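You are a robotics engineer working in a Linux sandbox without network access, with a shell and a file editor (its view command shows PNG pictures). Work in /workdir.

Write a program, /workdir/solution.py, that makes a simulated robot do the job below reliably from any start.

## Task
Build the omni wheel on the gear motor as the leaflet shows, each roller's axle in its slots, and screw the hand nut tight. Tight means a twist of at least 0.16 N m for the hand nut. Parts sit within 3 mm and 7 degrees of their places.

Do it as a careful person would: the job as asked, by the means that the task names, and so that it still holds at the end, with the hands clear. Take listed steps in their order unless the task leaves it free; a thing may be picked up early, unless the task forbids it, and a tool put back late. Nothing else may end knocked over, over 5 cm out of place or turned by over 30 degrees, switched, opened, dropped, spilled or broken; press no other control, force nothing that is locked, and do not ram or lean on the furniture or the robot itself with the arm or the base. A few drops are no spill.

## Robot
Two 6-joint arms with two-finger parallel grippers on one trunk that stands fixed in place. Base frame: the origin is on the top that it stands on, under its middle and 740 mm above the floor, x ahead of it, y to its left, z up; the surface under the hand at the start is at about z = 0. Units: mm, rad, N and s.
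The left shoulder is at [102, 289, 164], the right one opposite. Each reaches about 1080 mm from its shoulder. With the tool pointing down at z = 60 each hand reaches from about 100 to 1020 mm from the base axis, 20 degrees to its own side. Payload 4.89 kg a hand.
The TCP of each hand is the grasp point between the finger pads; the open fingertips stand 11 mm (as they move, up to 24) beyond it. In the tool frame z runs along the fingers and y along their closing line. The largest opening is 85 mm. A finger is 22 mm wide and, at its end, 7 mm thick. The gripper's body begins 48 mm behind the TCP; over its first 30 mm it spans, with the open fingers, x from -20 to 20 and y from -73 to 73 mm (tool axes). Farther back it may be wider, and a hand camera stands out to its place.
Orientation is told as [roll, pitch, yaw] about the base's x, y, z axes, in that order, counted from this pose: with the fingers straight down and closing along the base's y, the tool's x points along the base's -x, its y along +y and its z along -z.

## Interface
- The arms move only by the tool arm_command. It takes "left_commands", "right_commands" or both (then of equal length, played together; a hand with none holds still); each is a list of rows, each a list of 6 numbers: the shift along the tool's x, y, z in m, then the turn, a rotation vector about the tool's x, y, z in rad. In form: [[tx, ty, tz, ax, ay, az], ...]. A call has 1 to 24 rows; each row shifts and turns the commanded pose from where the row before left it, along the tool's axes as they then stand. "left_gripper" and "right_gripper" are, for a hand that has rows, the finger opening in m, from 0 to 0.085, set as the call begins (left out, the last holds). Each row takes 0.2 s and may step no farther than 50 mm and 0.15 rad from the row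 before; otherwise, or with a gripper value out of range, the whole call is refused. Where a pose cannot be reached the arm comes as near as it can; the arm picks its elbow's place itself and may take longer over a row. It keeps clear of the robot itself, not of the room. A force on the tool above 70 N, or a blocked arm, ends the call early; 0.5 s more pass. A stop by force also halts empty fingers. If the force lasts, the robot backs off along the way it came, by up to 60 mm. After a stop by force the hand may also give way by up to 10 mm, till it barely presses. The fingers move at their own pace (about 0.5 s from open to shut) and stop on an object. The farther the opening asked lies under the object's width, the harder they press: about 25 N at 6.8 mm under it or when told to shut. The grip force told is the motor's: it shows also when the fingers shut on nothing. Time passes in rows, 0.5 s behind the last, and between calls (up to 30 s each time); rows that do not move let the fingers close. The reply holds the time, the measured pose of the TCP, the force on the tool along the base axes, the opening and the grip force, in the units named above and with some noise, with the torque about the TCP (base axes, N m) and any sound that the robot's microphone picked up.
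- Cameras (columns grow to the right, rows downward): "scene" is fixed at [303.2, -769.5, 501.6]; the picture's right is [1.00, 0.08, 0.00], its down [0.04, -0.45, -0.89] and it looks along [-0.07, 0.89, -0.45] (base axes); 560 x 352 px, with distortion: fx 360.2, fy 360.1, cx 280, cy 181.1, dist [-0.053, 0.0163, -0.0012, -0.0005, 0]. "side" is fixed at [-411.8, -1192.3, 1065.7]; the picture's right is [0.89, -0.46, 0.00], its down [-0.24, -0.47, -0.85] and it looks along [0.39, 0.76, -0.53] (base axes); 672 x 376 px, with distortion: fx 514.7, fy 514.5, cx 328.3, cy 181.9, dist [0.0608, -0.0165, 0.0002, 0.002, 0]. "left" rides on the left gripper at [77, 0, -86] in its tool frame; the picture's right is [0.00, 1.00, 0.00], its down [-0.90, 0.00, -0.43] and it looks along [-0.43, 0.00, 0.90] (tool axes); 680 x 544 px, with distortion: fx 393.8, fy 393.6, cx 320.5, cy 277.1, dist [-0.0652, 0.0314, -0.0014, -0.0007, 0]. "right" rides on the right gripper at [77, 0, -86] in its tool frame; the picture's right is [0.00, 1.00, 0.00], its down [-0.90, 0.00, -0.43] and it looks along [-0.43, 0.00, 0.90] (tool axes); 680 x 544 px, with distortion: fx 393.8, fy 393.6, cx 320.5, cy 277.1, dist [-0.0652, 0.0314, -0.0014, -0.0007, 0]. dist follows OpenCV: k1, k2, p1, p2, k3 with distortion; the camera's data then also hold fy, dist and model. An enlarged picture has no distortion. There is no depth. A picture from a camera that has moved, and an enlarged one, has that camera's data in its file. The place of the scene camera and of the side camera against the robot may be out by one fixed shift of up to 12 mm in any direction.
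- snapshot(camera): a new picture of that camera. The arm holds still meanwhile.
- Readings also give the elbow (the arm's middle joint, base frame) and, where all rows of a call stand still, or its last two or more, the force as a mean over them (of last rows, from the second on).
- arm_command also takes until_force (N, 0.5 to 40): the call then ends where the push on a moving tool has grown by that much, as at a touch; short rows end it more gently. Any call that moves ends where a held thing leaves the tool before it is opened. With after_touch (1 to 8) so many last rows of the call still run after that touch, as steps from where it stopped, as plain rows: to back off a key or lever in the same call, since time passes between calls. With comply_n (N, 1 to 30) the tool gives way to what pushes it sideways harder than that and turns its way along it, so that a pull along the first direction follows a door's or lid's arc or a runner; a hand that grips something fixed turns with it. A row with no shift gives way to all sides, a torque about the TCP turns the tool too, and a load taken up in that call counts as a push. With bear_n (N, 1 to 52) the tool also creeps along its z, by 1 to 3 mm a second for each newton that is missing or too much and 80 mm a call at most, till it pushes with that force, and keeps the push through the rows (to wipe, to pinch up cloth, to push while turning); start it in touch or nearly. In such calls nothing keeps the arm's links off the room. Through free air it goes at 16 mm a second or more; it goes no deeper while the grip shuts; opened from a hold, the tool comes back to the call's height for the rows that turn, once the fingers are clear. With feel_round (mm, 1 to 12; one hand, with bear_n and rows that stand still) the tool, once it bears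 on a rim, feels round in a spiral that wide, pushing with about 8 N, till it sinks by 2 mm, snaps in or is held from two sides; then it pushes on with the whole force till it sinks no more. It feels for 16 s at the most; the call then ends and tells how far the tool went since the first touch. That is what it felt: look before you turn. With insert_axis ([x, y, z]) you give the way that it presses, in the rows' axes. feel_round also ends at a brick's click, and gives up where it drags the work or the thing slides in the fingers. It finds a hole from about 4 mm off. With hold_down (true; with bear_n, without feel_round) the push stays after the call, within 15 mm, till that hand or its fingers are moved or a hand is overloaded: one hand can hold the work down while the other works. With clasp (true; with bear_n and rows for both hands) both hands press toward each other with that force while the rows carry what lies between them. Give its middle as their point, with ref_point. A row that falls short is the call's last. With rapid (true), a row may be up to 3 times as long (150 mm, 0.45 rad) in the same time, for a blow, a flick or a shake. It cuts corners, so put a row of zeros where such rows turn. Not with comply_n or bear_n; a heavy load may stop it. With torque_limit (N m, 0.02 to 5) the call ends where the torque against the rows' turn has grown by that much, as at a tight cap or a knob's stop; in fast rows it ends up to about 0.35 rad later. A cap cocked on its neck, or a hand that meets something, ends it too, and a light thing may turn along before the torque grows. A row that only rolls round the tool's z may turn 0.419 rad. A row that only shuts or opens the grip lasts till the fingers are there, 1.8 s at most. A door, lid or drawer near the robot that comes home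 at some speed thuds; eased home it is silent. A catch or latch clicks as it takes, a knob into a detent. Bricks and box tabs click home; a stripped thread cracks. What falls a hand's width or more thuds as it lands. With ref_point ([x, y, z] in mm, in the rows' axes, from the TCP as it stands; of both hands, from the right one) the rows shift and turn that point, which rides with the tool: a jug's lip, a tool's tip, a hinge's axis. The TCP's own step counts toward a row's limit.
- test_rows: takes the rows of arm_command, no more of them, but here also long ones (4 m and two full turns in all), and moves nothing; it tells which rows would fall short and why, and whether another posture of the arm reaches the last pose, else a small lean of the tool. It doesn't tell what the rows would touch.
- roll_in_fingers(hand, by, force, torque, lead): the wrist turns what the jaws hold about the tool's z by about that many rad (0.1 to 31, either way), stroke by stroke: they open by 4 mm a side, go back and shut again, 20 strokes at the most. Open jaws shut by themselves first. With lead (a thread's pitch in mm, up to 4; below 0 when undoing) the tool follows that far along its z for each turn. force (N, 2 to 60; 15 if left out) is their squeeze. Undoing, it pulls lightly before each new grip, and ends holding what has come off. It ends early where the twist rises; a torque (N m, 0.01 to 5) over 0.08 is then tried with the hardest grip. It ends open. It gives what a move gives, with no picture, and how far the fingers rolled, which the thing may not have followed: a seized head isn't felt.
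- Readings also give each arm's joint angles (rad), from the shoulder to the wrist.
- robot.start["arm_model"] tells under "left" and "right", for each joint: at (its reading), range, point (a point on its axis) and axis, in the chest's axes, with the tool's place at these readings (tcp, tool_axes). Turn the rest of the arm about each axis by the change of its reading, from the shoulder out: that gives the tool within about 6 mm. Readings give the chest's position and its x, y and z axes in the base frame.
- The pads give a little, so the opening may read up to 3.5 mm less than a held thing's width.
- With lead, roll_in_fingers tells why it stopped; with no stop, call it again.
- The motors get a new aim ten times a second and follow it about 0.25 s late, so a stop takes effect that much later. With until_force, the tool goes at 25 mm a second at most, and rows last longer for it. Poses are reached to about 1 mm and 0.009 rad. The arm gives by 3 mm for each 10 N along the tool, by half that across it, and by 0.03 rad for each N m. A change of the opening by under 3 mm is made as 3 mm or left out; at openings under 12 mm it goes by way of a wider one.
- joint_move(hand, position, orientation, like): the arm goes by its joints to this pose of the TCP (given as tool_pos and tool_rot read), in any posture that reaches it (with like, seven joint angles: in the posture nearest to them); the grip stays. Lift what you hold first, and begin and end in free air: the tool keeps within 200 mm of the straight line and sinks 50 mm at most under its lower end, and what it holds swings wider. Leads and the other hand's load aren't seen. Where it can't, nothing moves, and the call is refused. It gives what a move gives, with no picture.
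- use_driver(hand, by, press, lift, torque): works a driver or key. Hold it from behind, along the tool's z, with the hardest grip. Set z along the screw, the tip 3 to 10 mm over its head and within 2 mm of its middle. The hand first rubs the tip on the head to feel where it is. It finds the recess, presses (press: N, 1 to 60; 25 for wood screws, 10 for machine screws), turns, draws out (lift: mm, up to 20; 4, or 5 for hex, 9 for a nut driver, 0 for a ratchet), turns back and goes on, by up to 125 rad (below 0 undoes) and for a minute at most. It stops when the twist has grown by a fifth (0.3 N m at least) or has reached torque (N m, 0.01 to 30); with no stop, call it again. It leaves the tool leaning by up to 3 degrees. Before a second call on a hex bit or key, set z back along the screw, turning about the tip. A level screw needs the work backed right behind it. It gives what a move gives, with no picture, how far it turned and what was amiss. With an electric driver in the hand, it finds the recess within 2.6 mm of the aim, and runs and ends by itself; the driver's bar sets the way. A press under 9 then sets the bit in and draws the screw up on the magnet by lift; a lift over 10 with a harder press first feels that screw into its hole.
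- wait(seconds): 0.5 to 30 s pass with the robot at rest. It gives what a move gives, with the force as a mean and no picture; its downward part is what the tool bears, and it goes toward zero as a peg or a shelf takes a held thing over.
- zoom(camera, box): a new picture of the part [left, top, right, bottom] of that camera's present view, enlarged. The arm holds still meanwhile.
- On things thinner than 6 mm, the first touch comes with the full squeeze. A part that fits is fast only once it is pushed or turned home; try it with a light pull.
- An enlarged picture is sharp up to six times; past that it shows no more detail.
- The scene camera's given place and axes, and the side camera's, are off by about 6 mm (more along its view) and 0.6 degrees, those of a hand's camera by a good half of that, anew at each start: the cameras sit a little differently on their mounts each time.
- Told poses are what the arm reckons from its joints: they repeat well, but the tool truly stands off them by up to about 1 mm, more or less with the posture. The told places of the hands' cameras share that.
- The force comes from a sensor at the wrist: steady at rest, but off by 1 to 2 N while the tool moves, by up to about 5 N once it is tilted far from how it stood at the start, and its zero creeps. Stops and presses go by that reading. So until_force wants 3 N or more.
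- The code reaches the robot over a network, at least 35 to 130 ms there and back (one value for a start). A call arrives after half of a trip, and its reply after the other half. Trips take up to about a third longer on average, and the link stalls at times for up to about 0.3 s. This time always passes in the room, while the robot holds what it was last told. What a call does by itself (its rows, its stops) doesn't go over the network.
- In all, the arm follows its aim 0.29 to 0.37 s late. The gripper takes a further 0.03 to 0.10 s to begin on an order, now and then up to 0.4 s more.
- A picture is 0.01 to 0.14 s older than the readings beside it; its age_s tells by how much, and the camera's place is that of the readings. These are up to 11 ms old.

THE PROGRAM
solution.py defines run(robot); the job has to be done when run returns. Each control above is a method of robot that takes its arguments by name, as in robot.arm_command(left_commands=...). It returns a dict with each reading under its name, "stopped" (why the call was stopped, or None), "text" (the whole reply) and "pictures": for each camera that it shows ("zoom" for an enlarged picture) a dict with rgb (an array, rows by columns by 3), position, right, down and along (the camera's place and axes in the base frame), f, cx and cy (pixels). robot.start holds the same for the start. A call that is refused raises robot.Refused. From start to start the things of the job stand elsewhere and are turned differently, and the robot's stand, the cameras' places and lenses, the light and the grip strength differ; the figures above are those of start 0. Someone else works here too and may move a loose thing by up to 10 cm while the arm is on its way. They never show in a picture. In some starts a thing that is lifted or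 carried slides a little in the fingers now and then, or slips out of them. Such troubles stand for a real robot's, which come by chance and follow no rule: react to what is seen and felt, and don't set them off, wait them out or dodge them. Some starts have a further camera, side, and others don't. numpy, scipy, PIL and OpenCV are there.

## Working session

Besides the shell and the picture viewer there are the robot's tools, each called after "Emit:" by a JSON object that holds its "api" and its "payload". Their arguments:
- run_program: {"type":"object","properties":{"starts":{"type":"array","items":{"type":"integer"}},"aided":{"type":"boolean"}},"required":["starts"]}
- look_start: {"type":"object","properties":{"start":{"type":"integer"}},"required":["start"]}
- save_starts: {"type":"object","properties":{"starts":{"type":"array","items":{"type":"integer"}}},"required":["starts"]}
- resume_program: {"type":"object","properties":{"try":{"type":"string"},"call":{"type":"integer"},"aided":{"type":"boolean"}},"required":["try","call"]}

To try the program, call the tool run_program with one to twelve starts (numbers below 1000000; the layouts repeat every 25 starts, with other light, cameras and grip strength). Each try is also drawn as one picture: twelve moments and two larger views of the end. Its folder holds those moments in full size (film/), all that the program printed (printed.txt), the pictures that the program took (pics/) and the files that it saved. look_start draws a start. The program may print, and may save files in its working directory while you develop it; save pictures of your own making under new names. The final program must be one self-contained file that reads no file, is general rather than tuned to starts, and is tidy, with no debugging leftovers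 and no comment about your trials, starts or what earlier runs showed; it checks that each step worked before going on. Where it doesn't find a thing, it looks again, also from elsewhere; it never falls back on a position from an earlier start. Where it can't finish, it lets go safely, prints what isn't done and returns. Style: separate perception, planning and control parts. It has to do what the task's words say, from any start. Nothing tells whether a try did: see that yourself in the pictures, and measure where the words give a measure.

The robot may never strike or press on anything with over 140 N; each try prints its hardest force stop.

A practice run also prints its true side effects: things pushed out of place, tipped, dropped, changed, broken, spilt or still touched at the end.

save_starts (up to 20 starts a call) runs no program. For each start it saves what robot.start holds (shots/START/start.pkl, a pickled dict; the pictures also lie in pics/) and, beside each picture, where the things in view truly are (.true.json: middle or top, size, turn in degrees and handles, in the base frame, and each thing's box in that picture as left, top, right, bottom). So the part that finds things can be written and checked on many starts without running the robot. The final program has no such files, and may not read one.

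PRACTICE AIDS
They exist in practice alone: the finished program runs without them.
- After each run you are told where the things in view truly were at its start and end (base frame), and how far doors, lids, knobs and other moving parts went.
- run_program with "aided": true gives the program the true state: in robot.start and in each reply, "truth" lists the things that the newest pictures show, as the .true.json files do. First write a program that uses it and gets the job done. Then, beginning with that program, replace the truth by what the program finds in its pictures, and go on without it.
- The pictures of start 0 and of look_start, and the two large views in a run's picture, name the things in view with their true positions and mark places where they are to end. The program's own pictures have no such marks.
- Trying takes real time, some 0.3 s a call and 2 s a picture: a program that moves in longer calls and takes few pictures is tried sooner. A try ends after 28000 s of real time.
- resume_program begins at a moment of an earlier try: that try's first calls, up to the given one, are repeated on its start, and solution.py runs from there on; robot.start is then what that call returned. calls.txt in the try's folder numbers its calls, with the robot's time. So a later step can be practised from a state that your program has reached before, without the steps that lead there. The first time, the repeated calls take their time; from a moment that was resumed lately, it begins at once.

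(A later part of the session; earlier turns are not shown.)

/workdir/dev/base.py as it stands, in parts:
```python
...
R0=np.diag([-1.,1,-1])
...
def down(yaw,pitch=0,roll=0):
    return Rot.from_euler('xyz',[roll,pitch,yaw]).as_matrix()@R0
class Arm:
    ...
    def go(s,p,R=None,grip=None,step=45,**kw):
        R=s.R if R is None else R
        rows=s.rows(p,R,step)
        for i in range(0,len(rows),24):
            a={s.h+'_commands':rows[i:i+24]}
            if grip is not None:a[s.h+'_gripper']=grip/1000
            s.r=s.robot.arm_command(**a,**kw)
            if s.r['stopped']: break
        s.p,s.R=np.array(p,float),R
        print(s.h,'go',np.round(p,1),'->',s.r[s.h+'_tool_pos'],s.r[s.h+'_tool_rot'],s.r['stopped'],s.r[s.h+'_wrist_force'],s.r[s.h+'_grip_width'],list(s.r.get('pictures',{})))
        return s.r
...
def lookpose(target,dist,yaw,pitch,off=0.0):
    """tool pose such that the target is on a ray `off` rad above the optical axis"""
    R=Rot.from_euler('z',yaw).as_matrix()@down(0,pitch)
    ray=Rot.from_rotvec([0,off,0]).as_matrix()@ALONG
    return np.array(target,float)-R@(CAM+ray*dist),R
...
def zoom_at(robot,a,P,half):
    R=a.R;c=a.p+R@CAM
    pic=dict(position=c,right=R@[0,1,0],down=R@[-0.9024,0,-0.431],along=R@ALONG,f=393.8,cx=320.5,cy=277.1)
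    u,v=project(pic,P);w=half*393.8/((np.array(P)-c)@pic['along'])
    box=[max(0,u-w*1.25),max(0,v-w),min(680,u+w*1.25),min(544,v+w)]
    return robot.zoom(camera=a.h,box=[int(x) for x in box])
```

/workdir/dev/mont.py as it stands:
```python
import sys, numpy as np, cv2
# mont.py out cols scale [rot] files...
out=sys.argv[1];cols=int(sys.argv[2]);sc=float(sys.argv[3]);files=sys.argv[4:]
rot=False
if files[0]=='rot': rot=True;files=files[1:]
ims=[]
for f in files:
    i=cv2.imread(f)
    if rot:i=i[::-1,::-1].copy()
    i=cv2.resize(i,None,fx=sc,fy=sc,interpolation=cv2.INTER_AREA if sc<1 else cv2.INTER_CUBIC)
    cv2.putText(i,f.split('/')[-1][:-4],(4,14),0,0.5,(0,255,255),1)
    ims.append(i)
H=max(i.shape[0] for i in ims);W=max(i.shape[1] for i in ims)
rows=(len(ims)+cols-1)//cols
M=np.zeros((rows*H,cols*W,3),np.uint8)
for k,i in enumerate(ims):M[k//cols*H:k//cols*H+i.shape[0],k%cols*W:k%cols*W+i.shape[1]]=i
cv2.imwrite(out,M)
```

View /workdir/v/a.png

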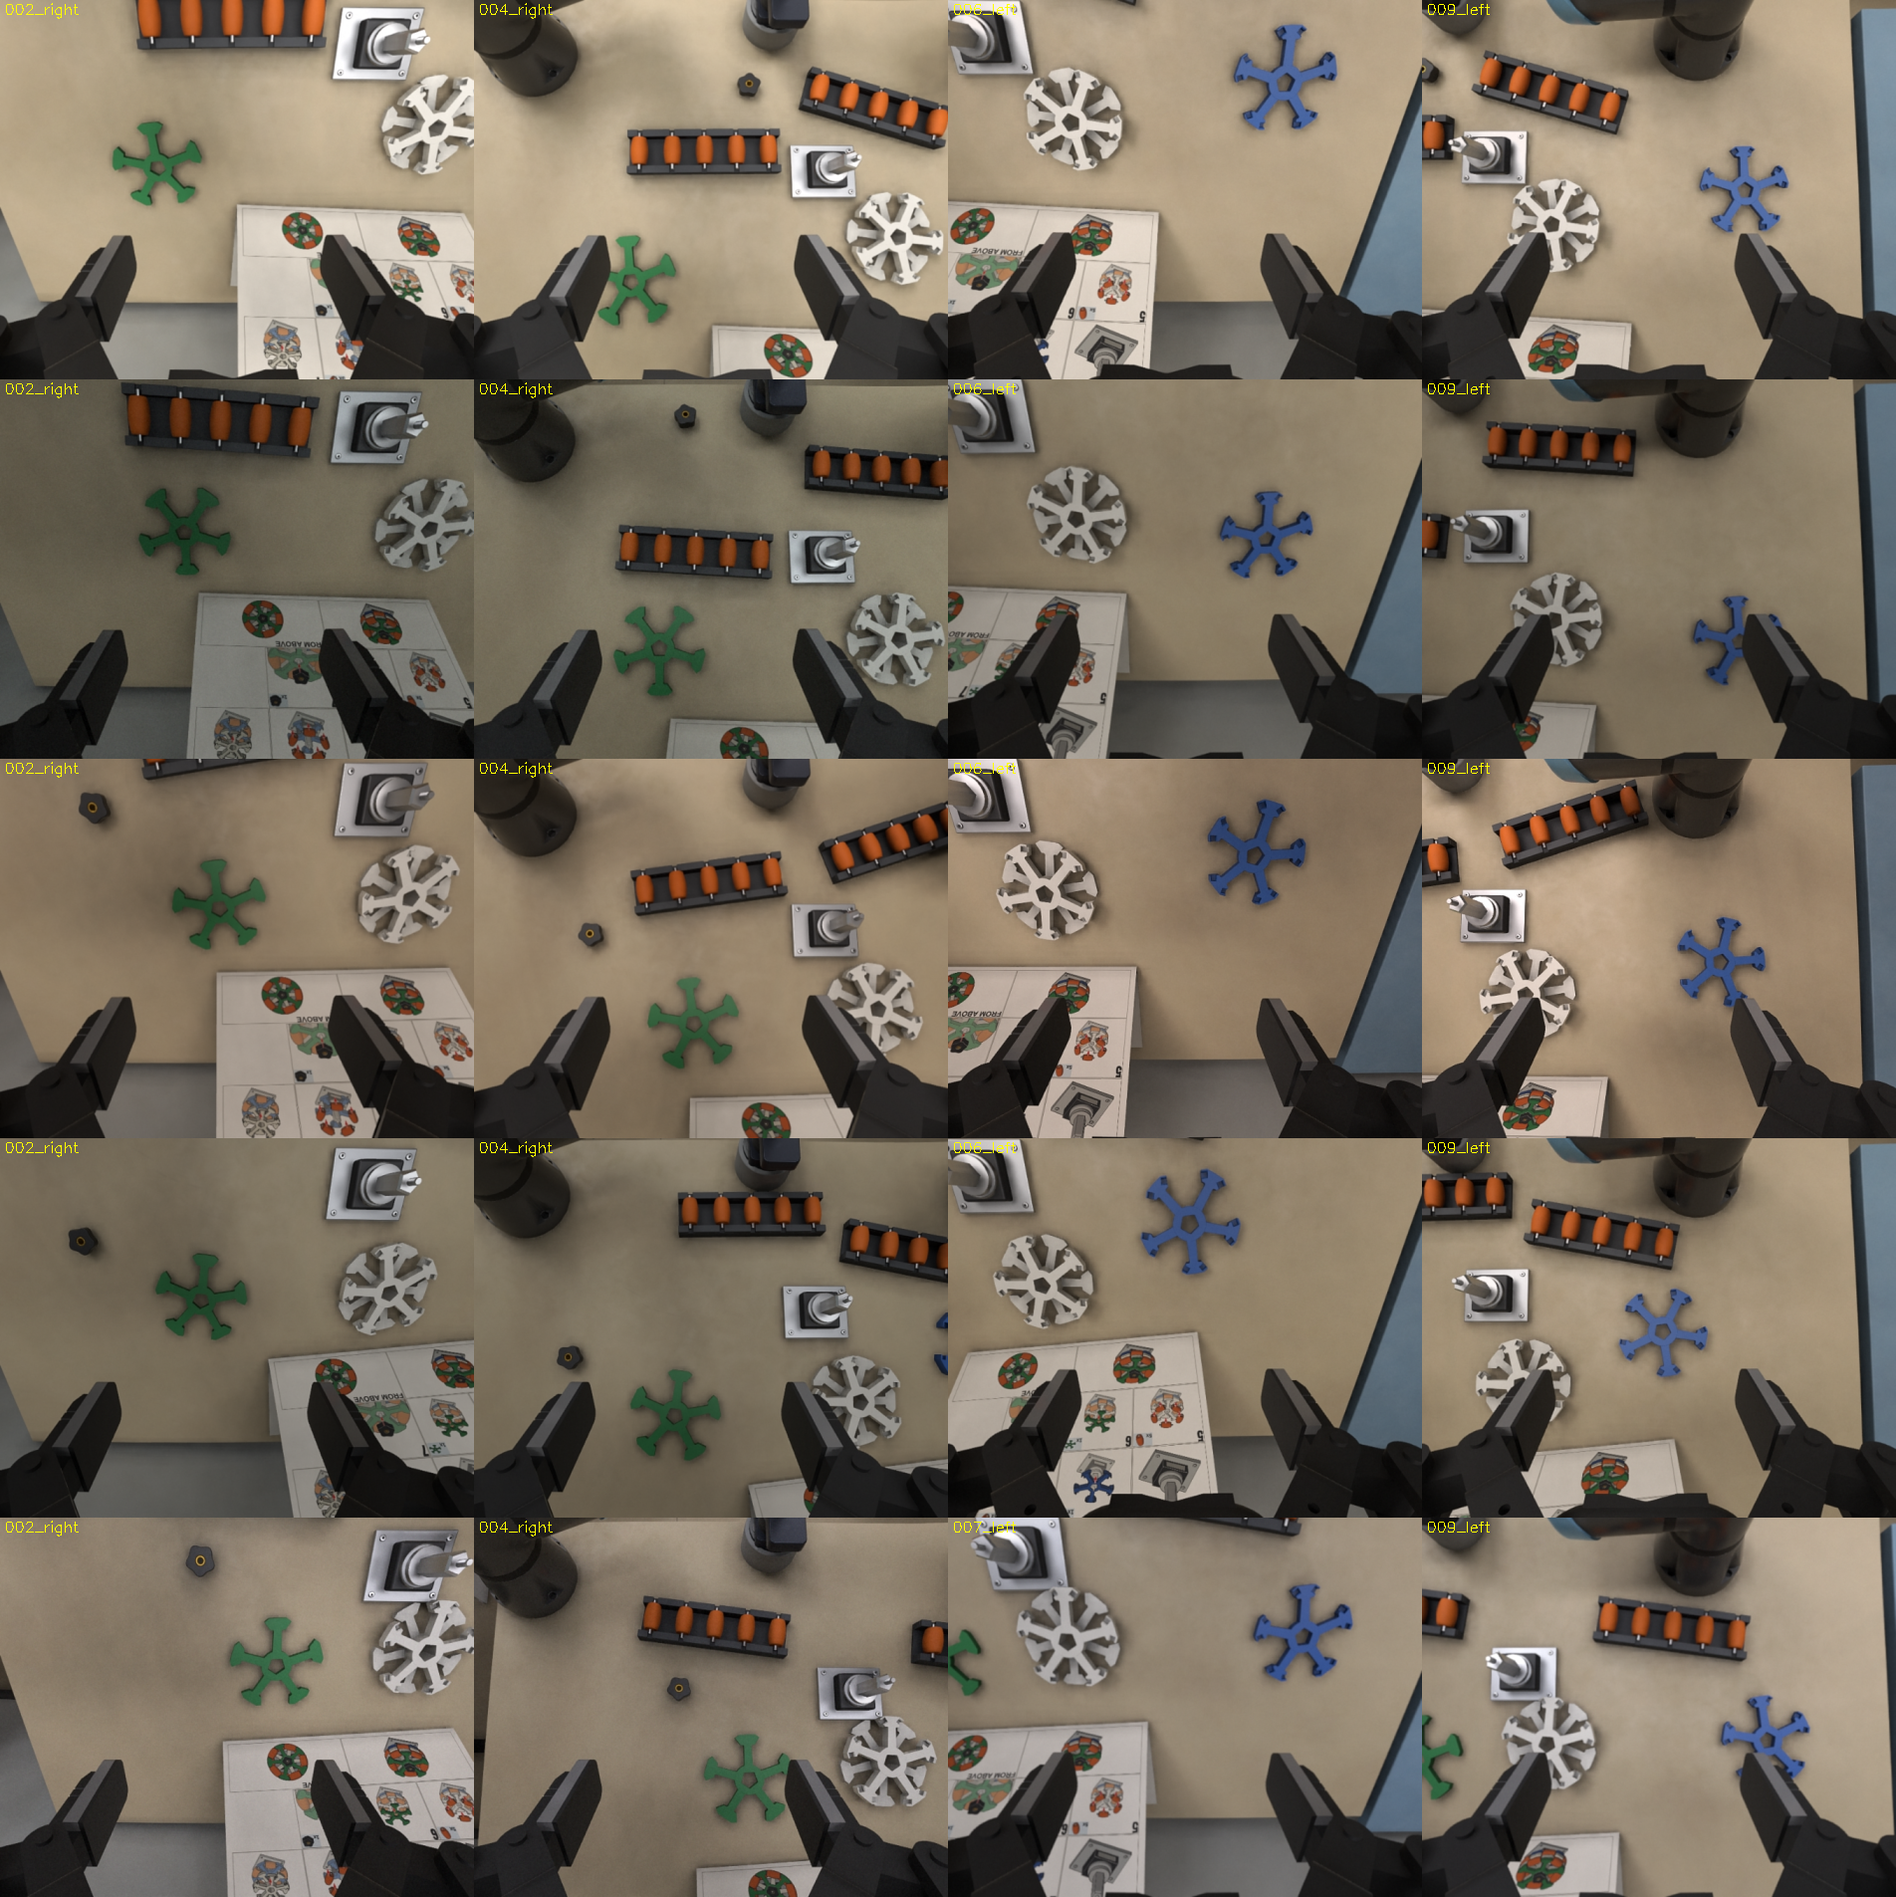

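```bash
cd /workdir; cat dev/base.py > solution.py; cat >> solution.py <<'E'
import re,time
def why(t):
    if 'every row' in t: return 'ok'
    m=re.search(r'row \d+: (.*?); short by ([\d.]+) mm and ([\d.]+)',t)
    if not m: return t
    w=m.group(1).replace('the arm would meet ','').replace('the ','').replace(' at its end (1 is at shoulder)','').replace("robot's ",'').replace(' ','')
    return f'{w[:8]}{float(m.group(2)):.0f}'
def probe(robot,a,c,yaw,roll,pitch):
    R=Rot.from_euler('z',yaw).as_matrix()@Rot.from_euler('y',pitch).as_matrix()@Rot.from_euler('x',roll).as_matrix()@R0
    p=np.array([c[0],c[1],20.])-R[:,2]*14
    p0,R1=a.p,a.R
    rows=a.rows(p-R[:,2]*100,R,4000,7); a.p,a.R=p-R[:,2]*100,R
    rows+=a.rows(p,R,4000,7); a.p,a.R=p0,R1
    return why(robot.test_rows(**{a.h+'_commands':rows})['text'])
def park(l,h,r=450,z=420):
    h0=l.heading
    for t in np.linspace(h0,h,int(abs(h-h0)/0.7)+2)[1:]:
        l.go([60+r*np.cos(t)+127*np.sin(t),420+r*np.sin(t)-127*np.cos(t),z],down(t))
    l.heading=h
def run(robot):
    a=Arm(robot,'right'); l=Arm(robot,'left'); l.heading=0.3
    a.go([400,-400,300],down(0))
    l.go([350,350,250],down(0),grip=36)
    cases=[(83,309,18),(121,308,9),(144,322,-16),(176,339,-14),(189,362,-11),(184,406,4),(202,427,-7),(209,479,-7),(249,385,-5),(191,274,-16),(100,-25,1),(99,27,1),(64,106,-30),(87,122,-16)]
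    for c in cases:
        print('L',c,[[probe(robot,l,c,np.radians(c[2])+f,0,(1 if f==0 else -1)*p) for p in (0,0.25,0.5)] for f in (0,-np.pi)])
    for h in (1.6,2.8):
        park(l,h); robot.snapshot(camera='left'); robot.snapshot(camera='side')
        a.go([300,50,250],down(1.0),grip=36)
        for c in cases:
            print('R',h,c,[[probe(robot,a,c,np.radians(c[2])+f,(1 if f==0 else -1)*r,0) for r in (0,0.25,0.5)] for f in (0,np.pi-0.001)])
    for c in cases[10:12]:
        print('R pitch',c,[[probe(robot,a,c,np.radians(c[2])+f,0,(1 if f==0 else -1)*p) for p in (0,0.2,0.4)] for f in (0,np.pi-0.001)])
E
```

```text
(no output)
```

Emit:
{"api": "run_program", "payload": {"starts": [0]}}

```text
start 0: the program ran to its end; ended at 42 s after 276 calls; force stops 0; side effects: none; picture: runs/007_start0/film.png
truly, at the start (base frame, mm): blue spoke plate middle [321.0, 495.0, 7.0], turned 2.0 degrees; roller middle [191.0, 274.0, 20.0], turned -106.0 degrees; roller middle [176.0, 225.0, 20.0], turned -106.0 degrees; roller middle [161.0, 175.0, 20.0], turned -106.0 degrees; roller middle [147.0, 125.0, 20.0], turned -106.0 degrees; roller middle [132.0, 75.0, 20.0], turned -106.0 degrees; white spoke plate middle [380.0, 187.0, 15.0], turned 10.0 degrees; roller middle [238.0, -16.0, 20.0], turned -90.0 degrees; roller middle [238.0, -68.0, 20.0], turned -90.0 degrees; roller middle [238.0, -120.0, 20.0], turned -90.0 degrees; roller middle [239.0, -172.0, 20.0], turned -90.0 degrees; roller middle [239.0, -225.0, 20.0], turned -90.0 degrees; green spoke plate middle [446.0, -239.0, 5.0], turned -175.0 degrees; hand nut middle [122.0, -44.0, 10.0], turned 175.0 degrees; leaflet middle [626.0, 97.0, 133.0], turned -93.0 degrees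; roller holder middle [238.0, -121.0, 11.0], turned -90.0 degrees
truly, at the end (base frame, mm): blue spoke plate middle [321.0, 495.0, 7.0], turned 2.0 degrees; roller middle [191.0, 274.0, 20.0], turned -106.0 degrees; roller middle [176.0, 225.0, 20.0], turned -106.0 degrees; roller middle [161.0, 175.0, 20.0], turned -106.0 degrees; roller middle [147.0, 125.0, 20.0], turned -106.0 degrees; roller middle [132.0, 75.0, 20.0], turned -106.0 degrees; white spoke plate middle [380.0, 187.0, 15.0], turned 10.0 degrees; roller middle [238.0, -16.0, 20.0], turned -90.0 degrees; roller middle [238.0, -68.0, 20.0], turned -90.0 degrees; roller middle [238.0, -120.0, 20.0], turned -90.0 degrees; roller middle [239.0, -172.0, 20.0], turned -90.0 degrees; roller middle [239.0, -225.0, 20.0], turned -90.0 degrees; green spoke plate middle [446.0, -239.0, 5.0], turned -175.0 degrees; hand nut middle [122.0, -44.0, 10.0], turned 175.0 degrees; roller holder middle [238.0, -121.0, 11.0], turned -90.0 degrees; roller holder middle [161.0, 174.0, 11.0], turned -106.0 degrees
'otherarm27', 'otherarm11']]
R 1.6 (189, 362, -11) [['otherarm100', 'otherarm55', 'otherarm86'], ['otherarm82', 'otherarm52', 'otherarm86']]
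R 1.6 (184, 406, 4) [['otherarm142', 'otherarm102', 'otherarm59'], ['otherarm125', 'otherarm94', 'otherarm55']]
R 1.6 (202, 427, -7) [['otherarm158', 'otherarm120', 'otherarm81'], ['otherarm140', 'otherarm102', 'otherarm75']]
R 1.6 (209, 479, -7) [['otherarm204', 'otherarm168', 'otherarm135'], ['otherarm185', 'otherarm148', 'otherarm118']]
R 1.6 (249, 385, -5) [['otherarm108', 'otherarm66', 'otherarm20'], ['otherarm88', 'otherarm48', 'otherarm16']]
R 1.6 (191, 274, -16) [['otherarm8', 'ok', 'ok'], ['otherarm6', 'ok', 'ok']]
R 1.6 (100, -25, 1) [['ok', 'ok', 'body66'], ['ok', 'ok', 'body68']]
R 1.6 (99, 27, 1) [['body13', 'body33', 'ok'], ['ok', 'ok', 'ok']]
R 1.6 (64, 106, -30) [['ok', 'body13', 'body17'], ['ok', 'body13', 'body37']]
R 1.6 (87, 122, -16) [['ok', 'ok', 'ok'], ['ok', 'ok', 'ok']]
left go [-102.1  858.6  420. ] -> [-101.3, 859.2, 419.3] [-0.007, 0.004, 2.201] None [0.1, -0.3, -0.3] 36.5 []
left go [-321.5  690.4  420. ] -> [-321.3, 691.2, 419.1] [-0.002, 0.0, 2.794] None [0.2, -0.1, -0.1] 36.5 []
right go [300  50 250] -> [299.8, 49.8, 250.7] [0.001, 0.002, 0.999] None [-0.1, -0.9, 0.8] 35.8 []
R 2.8 (83, 309, 18) [['otherarm17', 'body47', 'body20'], ['otherarm17', 'body47', 'body20']]
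R 2.8 (121, 308, 9) [['otherarm6', 'body26', 'body9'], ['otherarm4', 'body26', 'body7']]
R 2.8 (144, 322, -16) [['otherarm84', 'ok', 'ok'], ['otherarm39', 'ok', 'ok']]
R 2.8 (176, 339, -14) [['otherarm99', 'ok', 'ok'], ['ok', 'ok', 'ok']]
R 2.8 (189, 362, -11) [['otherarm10', 'otherarm50', 'ok'], ['ok', 'ok', 'ok']]
R 2.8 (184, 406, 4) [['otherarm29', 'otherarm89', 'otherarm10'], ['otherarm12', 'otherarm36', 'ok']]
R 2.8 (202, 427, -7) [['otherarm40', 'otherarm16', 'otherarm81'], ['otherarm75', 'ok', 'ok']]
R 2.8 (209, 479, -7) [['otherarm54', 'otherarm45', 'otherarm26'], ['body45', 'otherarm80', 'ok']]
R 2.8 (249, 385, -5) [['ok', 'ok', 'ok'], ['ok', 'ok', 'ok']]
R 2.8 (191, 274, -16) [['ok', 'ok', 'ok'], ['ok', 'ok', 'ok']]
R 2.8 (100, -25, 1) [['ok', 'ok', 'body66'], ['ok', 'ok', 'body68']]
R 2.8 (99, 27, 1) [['body13', 'body33', 'ok'], ['ok', 'ok', 'ok']]
R 2.8 (64, 106, -30) [['ok', 'body13', 'body17'], ['ok', 'body13', 'body37']]
R 2.8 (87, 122, -16) [['ok', 'ok', 'ok'], ['ok', 'ok', 'ok']]
R pitch (100, -25, 1) [['ok', 'ok', 'ok'], ['ok', 'ok', 'ok']]
R pitch (99, 27, 1) [['body13', 'ok', 'ok'], ['ok', 'ok', 'ok']]
```

```bash
cd /workdir; grep -v ' go ' runs/007_start0/printed.txt | tr -d "'"; P=runs/007_start0/pics; python3 dev/mont.py v/a.png 2 0.9 $(ls $P/*.png | grep -v 000_)
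```

```text
L (83, 309, 18) [[body132, body107, body83], [body148, body143, body135]]
L (121, 308, 9) [[body89, body53, body8], [body111, body97, body79]]
L (144, 322, -16) [[body77, body12, body49], [body94, body18, body11]]
L (176, 339, -14) [[body54, body79, ok], [body68, body63, ok]]
L (189, 362, -11) [[body51, body64, ok], [body62, body49, ok]]
L (184, 406, 4) [[body67, body10, ok], [body67, joint638, joint629]]
L (202, 427, -7) [[body69, body63, ok], [body68, body63, ok]]
L (209, 479, -7) [[body92, body18, ok], [body91, body18, ok]]
L (249, 385, -5) [[body86, ok, ok], [body61, ok, ok]]
L (191, 274, -16) [[body15, body9, ok], [body66, ok, ok]]
L (100, -25, 1) [[body6, ok, ok], [ok, ok, ok]]
L (99, 27, 1) [[body9, ok, ok], [ok, ok, ok]]
L (64, 106, -30) [[ok, ok, ok], [joint666, joint659, joint652]]
L (87, 122, -16) [[ok, ok, ok], [joint671, joint661, joint652]]
R 1.6 (83, 309, 18) [[otherarm39, otherarm67, body20], [otherarm39, otherarm67, body20]]
R 1.6 (121, 308, 9) [[otherarm27, body26, body9], [otherarm24, body26, body7]]
R 1.6 (144, 322, -16) [[otherarm62, otherarm30, ok], [otherarm58, otherarm31, ok]]
R 1.6 (176, 339, -14) [[otherarm79, otherarm26, otherarm11], [otherarm68, otherarm27, otherarm11]]
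R 1.6 (189, 362, -11) [[otherarm100, otherarm55, otherarm86], [otherarm82, otherarm52, otherarm86]]
R 1.6 (184, 406, 4) [[otherarm142, otherarm102, otherarm59], [otherarm125, otherarm94, otherarm55]]
R 1.6 (202, 427, -7) [[otherarm158, otherarm120, otherarm81], [otherarm140, otherarm102, otherarm75]]
R 1.6 (209, 479, -7) [[otherarm204, otherarm168, otherarm135], [otherarm185, otherarm148, otherarm118]]
R 1.6 (249, 385, -5) [[otherarm108, otherarm66, otherarm20], [otherarm88, otherarm48, otherarm16]]
R 1.6 (191, 274, -16) [[otherarm8, ok, ok], [otherarm6, ok, ok]]
R 1.6 (100, -25, 1) [[ok, ok, body66], [ok, ok, body68]]
R 1.6 (99, 27, 1) [[body13, body33, ok], [ok, ok, ok]]
R 1.6 (64, 106, -30) [[ok, body13, body17], [ok, body13, body37]]
R 1.6 (87, 122, -16) [[ok, ok, ok], [ok, ok, ok]]
R 2.8 (83, 309, 18) [[otherarm17, body47, body20], [otherarm17, body47, body20]]
R 2.8 (121, 308, 9) [[otherarm6, body26, body9], [otherarm4, body26, body7]]
R 2.8 (144, 322, -16) [[otherarm84, ok, ok], [otherarm39, ok, ok]]
R 2.8 (176, 339, -14) [[otherarm99, ok, ok], [ok, ok, ok]]
R 2.8 (189, 362, -11) [[otherarm10, otherarm50, ok], [ok, ok, ok]]
R 2.8 (184, 406, 4) [[otherarm29, otherarm89, otherarm10], [otherarm12, otherarm36, ok]]
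R 2.8 (202, 427, -7) [[otherarm40, otherarm16, otherarm81], [otherarm75, ok, ok]]
R 2.8 (209, 479, -7) [[otherarm54, otherarm45, otherarm26], [body45, otherarm80, ok]]
R 2.8 (249, 385, -5) [[ok, ok, ok], [ok, ok, ok]]
R 2.8 (191, 274, -16) [[ok, ok, ok], [ok, ok, ok]]
R 2.8 (100, -25, 1) [[ok, ok, body66], [ok, ok, body68]]
R 2.8 (99, 27, 1) [[body13, body33, ok], [ok, ok, ok]]
R 2.8 (64, 106, -30) [[ok, body13, body17], [ok, body13, body37]]
R 2.8 (87, 122, -16) [[ok, ok, ok], [ok, ok, ok]]
R pitch (100, -25, 1) [[ok, ok, ok], [ok, ok, ok]]
R pitch (99, 27, 1) [[body13, ok, ok], [ok, ok, ok]]
```

View /workdir/v/a.png

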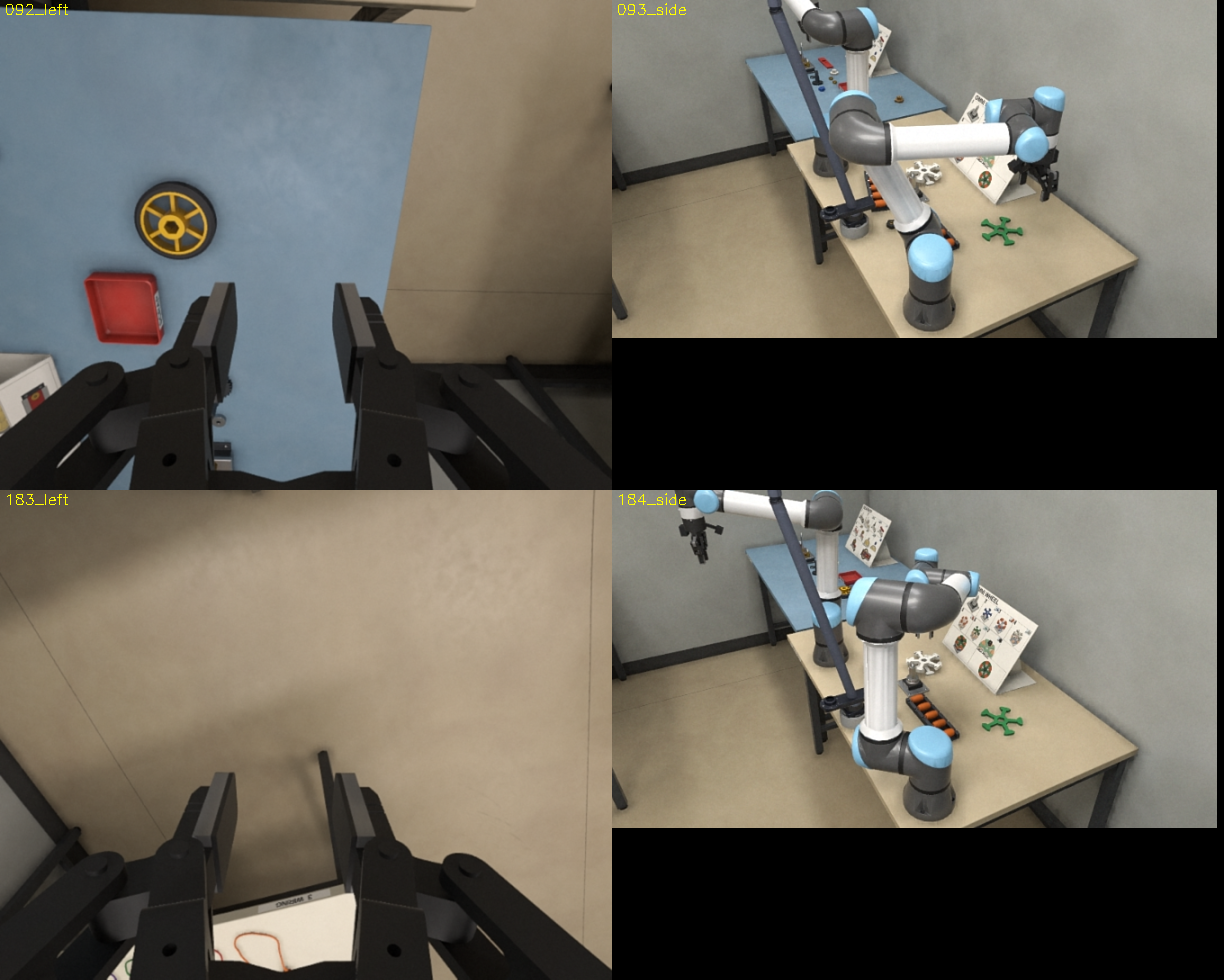

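```bash
mkdir -p /workdir/src; cd /workdir; cat > src/a_head.py <<'E'
"""Build the omni wheel on the gear motor and tighten its hand nut.

Lengths are in mm, angles in rad, forces in N. Poses are 4 x 4 matrices in the base frame.
The file has five parts: geometry, models of the parts, perception, planning and control;
the job at its end ties them together.
"""
import itertools
from dataclasses import dataclass, field

import cv2
import numpy as np
from scipy.spatial import ConvexHull
from scipy.spatial.transform import Rotation

# ======================================================================================
# Geometry
# ======================================================================================

FIFTH = 2 * np.pi / 5
X, Y, Z = np.eye(3)


def shift(x=0.0, y=0.0, z=0.0):
    pose = np.eye(4)
    pose[:3, 3] = x, y, z
    return pose


def turn(rotvec):
    pose = np.eye(4)
    pose[:3, :3] = cv2.Rodrigues(np.asarray(rotvec, float))[0]
    return pose


def nudge(step):
    """The pose made of a shift (first three numbers) and a rotation vector (last three)."""
    return shift(*step[:3]) @ turn(step[3:6])


def inverse(pose):
    result = np.eye(4)
    result[:3, :3] = pose[:3, :3].T
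    result[:3, 3] = -pose[:3, :3].T @ pose[:3, 3]
    return result


def apply(pose, points):
    return np.asarray(points, float) @ pose[:3, :3].T + pose[:3, 3]


def place_of(pose):
    return pose[:3, 3].copy()


def rotvec_of(pose):
    return Rotation.from_matrix(pose[:3, :3]).as_rotvec()


def yaw_of(pose):
    return float(np.arctan2(pose[1, 0], pose[0, 0]))


def tilt_of(pose):
    return float(np.arccos(np.clip(pose[2, 2], -1, 1)))


def wrap(angle, period=2 * np.pi):
    return (angle + period / 2) % period - period / 2


def unit(vectors):
    return vectors / np.maximum(np.linalg.norm(vectors, axis=-1, keepdims=True), 1e-9)


def level(place, yaw=0.0):
    """An upright pose at a place."""
    return shift(*place) @ turn(yaw * Z)


def gap_between(first, second):
    return float(np.linalg.norm(first[:3, 3] - second[:3, 3]))


def ring(radius, z, count=48, phase=0.0):
    angles = phase + 2 * np.pi * np.arange(count) / count
    return np.column_stack([radius * np.cos(angles), radius * np.sin(angles), np.full(count, float(z))])


def at_height(outline, z):
    outline = np.asarray(outline, float)[:, :2]
    return np.column_stack([outline, np.full(len(outline), float(z))])


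def prism(outline, low, high):
    return np.vstack([at_height(outline, low), at_height(outline, high)])


def box(xs, ys, zs):
    return np.array(list(itertools.product(xs, ys, zs)), float)


def closed(points):
    return np.vstack([points, points[:1]])


def fivefold(pieces):
    return [apply(turn(k * FIFTH * Z), piece) for k in range(5) for piece in pieces]


def mirrored(points):
    return np.asarray(points, float) * [1, -1, 1]


def sample_line(line, spacing):
    """Evenly spaced points on a polyline, and its direction at each."""
    steps = np.diff(line, axis=0)
    ends = np.concatenate([[0], np.cumsum(np.linalg.norm(steps, axis=1))])
    count = max(1, round(ends[-1] / spacing))
    along = (np.arange(count) + 0.5) * ends[-1] / count
    index = np.minimum(np.searchsorted(ends, along, side="right") - 1, len(steps) - 1)
    directions = unit(steps[index])
    return line[index] + directions * (along - ends[index])[:, None], directions


def planes_of(points):
    """The faces of the convex hull of points, as rows (nx, ny, nz, d) that are negative inside."""
    return np.unique(np.round(ConvexHull(points).equations, 5), axis=0)


class Shape:
    """A rigid thing: its sharp edges, its smooth convex bodies and the convex solids it fills."""

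    def __init__(self, edges=(), smooth=(), solids=(), spacing=1.6):
        sampled = [sample_line(np.asarray(line, float), spacing) for line in edges]
        self.points = np.vstack([np.empty((0, 3))] + [s[0] for s in sampled])
        self.directions = np.vstack([np.empty((0, 3))] + [s[1] for s in sampled])
        self.smooth = list(smooth)
        self.corners = [np.asarray(solid, float) for solid in solids]
        self.solids = [planes_of(solid) for solid in self.corners]
        self.spacing = spacing
        everything = np.vstack([self.points] + self.smooth + self.corners)
        self.extent = box(*zip(everything.min(axis=0), everything.max(axis=0)))

    def outline_from(self, eye):
        """Points and directions of all edges and of the smooth bodies' contours as seen from eye."""
        points, directions = [self.points], [self.directions]
        for body in self.smooth:
            rays = body - eye
            ahead = unit(rays.mean(axis=0))
            across = np.linalg.svd(ahead[None])[2][1:]
            flat = (rays @ across.T) / (rays @ ahead)[:, None]
            contour = body[ConvexHull(flat).vertices]
            more_points, more_directions = sample_line(closed(contour), self.spacing)
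            points.append(more_points)
            directions.append(more_directions)
        return np.vstack(points), np.vstack(directions)

    def hides(self, eye, points, skin=0.3):
        """Which of the lines of sight from eye to points pass through the shape."""
        rays = points - eye
        hidden = np.zeros(len(points), bool)
        for planes in self.solids:
            outside = planes[:, :3] @ eye + planes[:, 3] + skin
            rate = rays @ planes[:, :3].T
            crossing = -outside / np.where(np.abs(rate) < 1e-9, 1e-9, rate)
            enters = np.where(rate < 0, crossing, 0).max(axis=1)
            leaves = np.where(rate >= 0, crossing, 1).min(axis=1)
            hidden |= enters < np.minimum(leaves, 1)
        return hidden

    def distance(self, points):
        """A lower bound on how far the nearest of points is from the shape; negative inside."""
        return min((points @ planes[:, :3].T + planes[:, 3]).max(axis=1).min() for planes in self.solids)

    def skin(self, spacing):
        """Points spread over the surface of the solids."""
        points = []
        for corners in self.corners:
            for a, b, c in corners[ConvexHull(corners).simplices]:
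                n = int(max(np.linalg.norm([b - a, c - a, c - b], axis=1)) / spacing) + 1
                points += [a + (b - a) * i / n + (c - a) * j / n for i in range(n + 1) for j in range(n + 1 - i)]
        points = np.vstack(self.corners + [np.array(points)])
        corner_count = sum(map(len, self.corners))
        first = np.unique(np.round(points / (0.7 * spacing)), axis=0, return_index=True)[1]
        return points[np.union1d(first, np.arange(corner_count))]


E
cat > dev/shapes_dev.py <<'E'
import sys;sys.path.insert(0,'/workdir/src')
from a_head import *
D=dict(hub=24,bore=14.0,sw0=7.0,sw1=6.1,neck=56.3,face=24,tip=66.5,rim=73.4,rimy=13.4,slot=60.2,slotw=4.9,slotn=3.2,slotend=31.5,cham=2,slotd=6,
 blue=14,green=10,wlow=9,wup=15,white=29,
 bx=43,by=54,bz=8,sx=35,sy=45,sz=11,sr=4,fl=23,flz=44,pent=13.5,pz=93.5,pent2=11.3,pz2=96,stud=3.2,studz=110,box=29,boxz=28,boxr=3,
 rr=14,re=10.3,rl=23,rf=1.2,pin=2.5,pl=30,
 n0=17.9,n1=1.6,n2=0.2,nz=19,nz0=6,ri=4.3,ro=5.6,rz=19)
def gapf(r,t): return apply(turn(FIFTH/2*Z),[[r,-t,0]])[0][:2]
def spoke_lines(d,lo,hi,slots):
    A=[np.sqrt(d['hub']**2-d['sw0']**2),d['sw0']];B=[d['neck']-2,d['sw1']];C=[d['neck'],d['sw1']+2]
    Dy=(d['neck']*np.sin(FIFTH/2)-d['face'])/np.cos(FIFTH/2);Dd=[d['neck'],Dy]
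    E=gapf(d['tip'],d['face']);F=[np.sqrt(d['rim']**2-d['rimy']**2)+d.get('bulge',0.5),d['rimy']];G=[d['rim'],0]
    L=[at_height([A,B],z) for z in (lo,hi)]+[at_height([C,Dd],z) for z in (lo,hi)]+[at_height([E,F],z) for z in (lo,hi)]+[at_height([F,G],z) for z in (lo,hi)]
    L+=[at_height([Dd,E],lo)]
    if slots:
        s,w,e=d['slot'],d['slotw'],d['slotend']
        L+=[at_height([gapf(s-w,d['face']),gapf(s-w,e)],hi),at_height([gapf(s-w,e),gapf(s+w,e)],hi),at_height([gapf(s+w,e),gapf(s+w,d['face'])],hi)]
        n=d['slotn']
        L+=[at_height([gapf(s+q*n,d['face']),gapf(s+q*n,e)],hi-d['cham']) for q in (-1,1)]
        L+=[at_height([gapf(s-n,d['face']),gapf(s+n,d['face'])],hi-d['slotd'])]
    else: L+=[at_height([Dd,E],hi)]
    L+=[mirrored(l) for l in L]
    both=lambda pts:np.vstack([pts,np.array(pts)*[1,-1]])
    S=[prism(both([A,[d['neck'],d['sw1']]]),lo,hi)]
    if slots: S+=[prism(both([Dd,E,F,G]),lo,hi-d['slotd']),prism(both([[d['neck'],d['sw1']],gapf(d['slot']-d['slotw'],d['slotend']),[d['rim'],5]]),lo,hi)]
    else: S+=[prism(both([Dd,E,F,G]),lo,hi)]
    return L,S
def plate(d,kind):
    """x axis points to a bore corner"""
    h=d[kind];L=[];S=[]
    tiers={'blue':[(0,0,h,True)],'green':[(FIFTH/2,0,h,False)],'white':[(0,0,d['wlow'],False),(FIFTH/2,d['wup'],h,True)]}[kind]
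    for a,lo,hi,sl in tiers:
        l,s=spoke_lines(d,lo,hi,sl);L+=[apply(turn(a*Z),x) for x in l];S+=[apply(turn(a*Z),x) for x in s]
    arc=lambda a,z:ring(d['hub'],z,60,a)[3:10]
    L+=[arc(tiers[-1][0],h),arc(tiers[0][0],0),ring(d['bore'],h,5)[:2],ring(d['bore'],0,5)[:2]]
    S+=[prism(np.vstack([ring(d['bore'],0,5)[:2],ring(d['hub'],0,20)[:5]]),0,h)]
    return fivefold(L),[],fivefold(S)
def motor(d):
    L=[];r=lambda a,b,z:at_height([[a,b],[-a,b],[-a,-b],[a,-b]],z)
    for z in (d['bz'],):
        q=closed(r(d['bx'],d['by'],z));L+=[q[i:i+2] for i in range(4)]
    for c in r(d['sx'],d['sy'],0): L+=[closed(ring(d['sr'],d['sz']-1.5,24)+c),closed(ring(1.55,d['sz'],12)+c)]
    L+=[closed(ring(d['fl'],d['flz']))]
    ph=np.pi/2
    a=closed(ring(d['pent'],d['pz'],5,ph));b=closed(ring(d['pent2'],d['pz2'],5,ph));c=closed(ring(d['pent'],d['flz'],5,ph))
    for i in range(5): L+=[a[i:i+2],b[i:i+2],np.array([a[i],c[i]])]
    L+=[closed(ring(d['stud'],d['studz'],24))]
    S=[box([-d['bx'],d['bx']],[-d['by'],d['by']],[0,d['bz']]),box([-d['box'],d['box']],[-d['box'],d['box']],[0,d['boxz']]),prism(ring(d['fl'],0,16),0,d['flz']),np.vstack([a,b,c]),np.vstack([prism(ring(4,0,12),d['pz2'],d['studz']-1),ring(d['stud'],d['studz'],12)])]
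    return L,[],S
def roller_pts(d,n=48,m=13):
    l=d['rl']-d['rf'];xs=np.linspace(-l,l,m);pr=[(x,d['rr']-(d['rr']-d['re'])*(x/d['rl'])**2) for x in xs]
    r0=pr[-1][1]-d['rf']
    for t in (0.4,0.8,1.2,1.57):
        for s in (-1,1): pr.append((s*(l+d['rf']*np.sin(t)),r0+d['rf']*np.cos(t)))
    return np.vstack([ring(r,x,n) for x,r in pr])[:,[2,0,1]]
def roller(d):
    pin=prism(ring(d['pin'],0,24),-d['pl'],d['pl'])[:,[2,0,1]]
    return [],[roller_pts(d),pin],[roller_pts(d,12,5),prism(ring(d['pin'],0,8),-d['pl'],d['pl'])[:,[2,0,1]]]
def nut(d):
    a=np.linspace(0,2*np.pi,101);r=d['n0']+d['n1']*np.cos(5*a)+d['n2']*np.cos(10*a);o=np.column_stack([r*np.cos(a),r*np.sin(a)])
    L=[at_height(o,d['nz']),at_height(o,d['nz0']),closed(ring(d['ri'],d['rz'],24)),closed(ring(d['ro'],d['rz'],24))]
    S=fivefold([prism(np.vstack([o[95:100],o[0:6],[[0,0]]]),d['nz0'],d['nz'])])+[prism(ring(r.min(),0,15),d['nz0'],d['nz'])]
    return L,[],S
def build(d,kind):
    return plate(d,kind) if kind in ('blue','green','white') else globals()[kind](d)
E
cat > src/c1_fit.py <<'E'
# ======================================================================================
# Perception
# ======================================================================================


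class Picture:
    """A camera picture with its lens, the told pose of its camera and what hides things in it."""

    def __init__(self, data, correction=None):
        axes = np.column_stack([data["right"], data["down"], data["along"]])
        self.told = shift(*data["position"])
        self.told[:3, :3] = Rotation.from_matrix(axes).as_matrix()
        self.pose = self.told if correction is None else self.told @ correction
        self.focal = np.array([data["f"], data.get("fy", data["f"])])
        self.centre = np.array([data["cx"], data["cy"]])
        self.distortion = np.asarray(data.get("dist", np.zeros(5)), float)
        self.rgb = cv2.GaussianBlur(data["rgb"].astype(np.float32), (0, 0), 0.7)
        self.size = np.array(self.rgb.shape[1::-1])
        self.screens = []

    def pixels(self, points):
        """Where points, given in the camera's frame, lie in the picture."""
        depth = np.maximum(points[..., 2], 1.0)
        x, y = np.clip(points[..., 0] / depth, -2, 2), np.clip(points[..., 1] / depth, -2, 2)
        k1, k2, p1, p2, _ = self.distortion
        r2 = x * x + y * y
        gain = 1 + r2 * (k1 + k2 * r2)
        bent = np.stack([x * gain + 2 * p1 * x * y + p2 * (r2 + 2 * x * x),
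                         y * gain + 2 * p2 * x * y + p1 * (r2 + 2 * y * y)], axis=-1)
        return bent * self.focal + self.centre

    def project(self, points):
        return self.pixels(apply(inverse(self.pose), points))

    def holds(self, pixels, margin=2.0):
        return np.all((pixels > margin) & (pixels < self.size - 1 - margin), axis=-1)

    def colours(self, pixels):
        pixels = pixels.astype(np.float32)
        return cv2.remap(self.rgb, pixels[..., 0], pixels[..., 1], cv2.INTER_CUBIC, borderMode=cv2.BORDER_REPLICATE)

    def hidden(self, points):
        """Which points, given in the camera's frame, lie behind the screens."""
        hidden = np.zeros(len(points), bool)
        for shape, pose in self.screens:
            back = inverse(pose) @ self.pose
            hidden |= shape.hides(place_of(back), apply(back, points), skin=-0.6)
        return hidden


class EdgeMatch:
    """The visible edge points of a shape in a picture, each with the picture's edges near it."""

    CHOICES = 4

    def __init__(self, picture, shape, seen_as, reach, others=()):
        eye = place_of(inverse(seen_as))
        points, directions = shape.outline_from(eye)
        local = apply(seen_as, points)
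        pixels = picture.pixels(local)
        tangents = picture.pixels(apply(seen_as, points + 0.1 * directions)) - pixels
        scale = picture.focal[0] / np.maximum(local[:, 2], 1.0)
        keep = picture.holds(pixels, 3) & (local[:, 2] > 20) & (np.linalg.norm(tangents, axis=1) > 0.03 * scale)
        keep[keep] = ~shape.hides(eye, points[keep])
        keep[keep] = ~picture.hidden(local[keep])
        for other, pose in others:
            back = inverse(pose) @ picture.pose
            keep[keep] = ~other.hides(place_of(back), apply(back, local[keep]), skin=0.0)
        self.picture, self.points, self.origins, self.scale = picture, points[keep], pixels[keep], scale[keep]
        tangents = unit(tangents[keep])
        self.normals = tangents[:, ::-1] * [1, -1]
        self.offsets = self.strengths = np.zeros((0, self.CHOICES))
        if len(self.points):
            self.offsets, self.strengths = self._search(tangents, reach)

    def _search(self, tangents, reach):
        """The strongest colour steps across each edge point: their offsets in mm and their weights."""
        half = int(np.clip(reach * np.median(self.scale), 3, 40)) + 2
        across = np.arange(-half, half + 1.0)
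        line = self.origins[:, None] + across[None, :, None] * self.normals[:, None]
        side = tangents[:, None] * np.clip(0.5 * self.scale, 1, 2.5)[:, None, None]
        profile = sum(self.picture.colours(line + k * side) for k in (-1, 0, 1)) / 3
        step = (profile[:, 2:] - profile[:, :-2]) / 2
        grey = step.mean(axis=2, keepdims=True)
        slope = np.linalg.norm(grey + 2 * (step - grey), axis=2) / np.sqrt(3)
        before, here, after = slope[:, :-2], slope[:, 1:-1], slope[:, 2:]
        peaks = np.where((here >= before) & (here > after) & self.picture.holds(line[:, 2:-2]), here, 0)
        fine = 0.5 * (before - after) / np.minimum(before - 2 * here + after, -1e-6)
        offsets = (across[2:-2] + np.clip(fine, -0.5, 0.5)) / self.scale[:, None]
        strengths = np.clip((peaks - 1.2) / 6.0, 0, None)
        strengths = strengths / (1 + strengths)
        best = np.argsort(-strengths * np.exp(-0.5 * (offsets / reach) ** 2), axis=1)[:, :self.CHOICES]
        return np.take_along_axis(offsets, best, 1), np.take_along_axis(strengths, best, 1)

    def positions(self, seen_as):
        """How far, in mm, each edge point has gone across its edge with the shape at a new pose."""
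        moved = self.picture.pixels(apply(seen_as, self.points)) - self.origins
        return np.einsum("ij,ij->i", moved, self.normals) / self.scale

    def pull(self, positions, width):
        """For each edge point: the way to its likeliest picture edge, and the trust in it."""
        misses = self.offsets - positions[:, None]
        widths = np.maximum(width, 0.45 / self.scale)[:, None]
        trust = self.strengths / (1 + (misses / widths) ** 2) ** 2
        best = trust.argmax(axis=1)[:, None]
        return np.take_along_axis(misses, best, 1)[:, 0], np.take_along_axis(trust, best, 1)[:, 0]

    def support(self, seen_as):
        """The share of the edge points that lie on an edge of the picture."""
        misses = np.abs(self.offsets - self.positions(seen_as)[:, None])
        near = (misses < np.maximum(0.35, 0.8 / self.scale)[:, None]) & (self.strengths > 0.1)
        return float(near.any(axis=1).mean()) if len(near) >= 12 else 0.0


def adjust(sights, spread, reaches):
    """Find the numbers that lay shapes on their edges in pictures.

    A sight is (picture, shape, function from the numbers to the shape's pose in the camera's frame,
    other shapes with their poses). spread is how far each number may be from zero.
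    Returns the numbers and the support that each sight gives them.
    """
    spread = np.asarray(spread, float)
    free = np.flatnonzero(spread > 0)
    values = np.zeros(len(spread))
    for reach in reaches:
        matches = [EdgeMatch(picture, shape, seen(values), reach, others) for picture, shape, seen, others in sights]
        slopes = []
        for match, (_, _, seen, _) in zip(matches, sights):
            here = match.positions(seen(values))
            steps = 0.01 * np.diag(spread)[free]
            slopes.append(np.column_stack([(match.positions(seen(values + s)) - here) / 0.01 for s in steps]))
        slope = np.vstack(slopes)
        for width in np.geomspace(reach / 2, max(reach / 6, 0.15), 6):
            pulls = [match.pull(match.positions(sight[2](values)), width) for match, sight in zip(matches, sights)]
            misses, trust = (np.concatenate(column) for column in zip(*pulls))
            weighted = slope.T * trust / max(width, 0.5) ** 2
            change = np.linalg.solve(weighted @ slope + np.eye(len(free)), weighted @ misses - values[free] / spread[free])
            values[free] += change * spread[free]
    return values, [match.support(sight[2](values)) for match, sight in zip(matches, sights)]


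E
cat dev/base.py > solution.py; cat >> solution.py <<'E'
def run(robot):
    a=Arm(robot,'right'); l=Arm(robot,'left')
    l.go([400,600,330],down(0.5))
    def tour(M,half,views):
        for yaw,pitch,d in views:
            a.go(*lookpose(M,d,yaw,pitch,0.12)); robot.arm_command(right_commands=[[0]*6]); zoom_at(robot,a,M,half)
    a.go([330,60,300],down(0))
    tour([268,82,55],65,((0,0.3,230),(0,-0.25,230),(-1.5,-0.2,230),(-1.5,0.3,230),(1.5,0,230),(3,0.0,230),(3,0.3,300),(1,0.0,300)))
    tour([380,187,15],80,((0,0.3,240),(0,-0.3,240),(-1.5,-0.1,240),(1.5,-0.1,240),(3,0.1,240)))
    a.go([330,0,300],down(0))
    tour([238,-120,20],40,((3,0,150),(1.5,-0.3,170),(1.5,0.3,170),(0,0.3,170),(0,-0.3,170)))
    tour([446,-239,5],80,((0,0.3,240),(0,-0.3,240),(1.5,0,240),(-1.5,0,240)))
    a.go([330,-100,300],down(0))
    tour([122,-44,10],30,((0,0.45,200),(1.5,0.0,180),(1.5,-0.4,200),(3,-0.3,200),(3,0.1,200)))
    a.go([330,-300,300],down(1))
    l.go([330,400,330],down(0))
    a,l=l,a
    for yaw,pitch,d in ((0,0.3,240),(0,-0.2,240),(-1.5,-0.1,240),(1.5,-0.1,240),(2.8,0.0,240)):
        a.go(*lookpose([321,495,7],d,yaw,pitch,0.12)); robot.arm_command(left_commands=[[0]*6]); zoom_at(robot,a,[321,495,7],80)
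E
sed -i "s/^        print(s.h,'go'/        if s.r['stopped'] or np.linalg.norm(s.p-s.r[s.h+'_tool_pos'])>2:print(s.h,'go'/" solution.py dev/base.py
```

```text
(no output)
```

Emit:
{"api": "run_program", "payload": {"starts": [0]}}

```text
start 0: the program ran to its end; ended at 136 s after 102 calls; force stops 0; side effects: none; picture: runs/008_start0/film.png
truly, at the start (base frame, mm): blue spoke plate middle [321.0, 495.0, 7.0], turned 2.0 degrees; roller middle [191.0, 274.0, 20.0], turned -106.0 degrees; roller middle [176.0, 225.0, 20.0], turned -106.0 degrees; roller middle [161.0, 175.0, 20.0], turned -106.0 degrees; roller middle [147.0, 125.0, 20.0], turned -106.0 degrees; roller middle [132.0, 75.0, 20.0], turned -106.0 degrees; white spoke plate middle [380.0, 187.0, 15.0], turned 10.0 degrees; roller middle [238.0, -16.0, 20.0], turned -90.0 degrees; roller middle [238.0, -68.0, 20.0], turned -90.0 degrees; roller middle [238.0, -120.0, 20.0], turned -90.0 degrees; roller middle [239.0, -172.0, 20.0], turned -90.0 degrees; roller middle [239.0, -225.0, 20.0], turned -90.0 degrees; green spoke plate middle [446.0, -239.0, 5.0], turned -175.0 degrees; hand nut middle [122.0, -44.0, 10.0], turned 175.0 degrees; leaflet middle [626.0, 97.0, 133.0], turned -93.0 degrees; roller holder middle [238.0, -121.0, 11.0], turned -90.0 degrees
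truly, at the end (base frame, mm): blue spoke plate middle [321.0, 495.0, 7.0], turned 2.0 degrees; roller middle [191.0, 274.0, 20.0], turned -106.0 degrees; roller middle [176.0, 225.0, 20.0], turned -106.0 degrees; roller middle [161.0, 175.0, 20.0], turned -106.0 degrees; roller middle [147.0, 125.0, 20.0], turned -106.0 degrees; roller middle [132.0, 75.0, 20.0], turned -106.0 degrees; white spoke plate middle [380.0, 187.0, 15.0], turned 10.0 degrees; roller middle [238.0, -16.0, 20.0], turned -90.0 degrees; roller middle [238.0, -68.0, 20.0], turned -90.0 degrees; roller middle [238.0, -120.0, 20.0], turned -90.0 degrees; roller middle [239.0, -172.0, 20.0], turned -90.0 degrees; roller middle [239.0, -225.0, 20.0], turned -90.0 degrees; green spoke plate middle [446.0, -239.0, 5.0], turned -175.0 degrees; hand nut middle [122.0, -44.0, 10.0], turned 175.0 degrees; roller holder middle [238.0, -121.0, 11.0], turned -90.0 degrees; roller holder middle [161.0, 174.0, 11.0], turned -106.0 degrees
```

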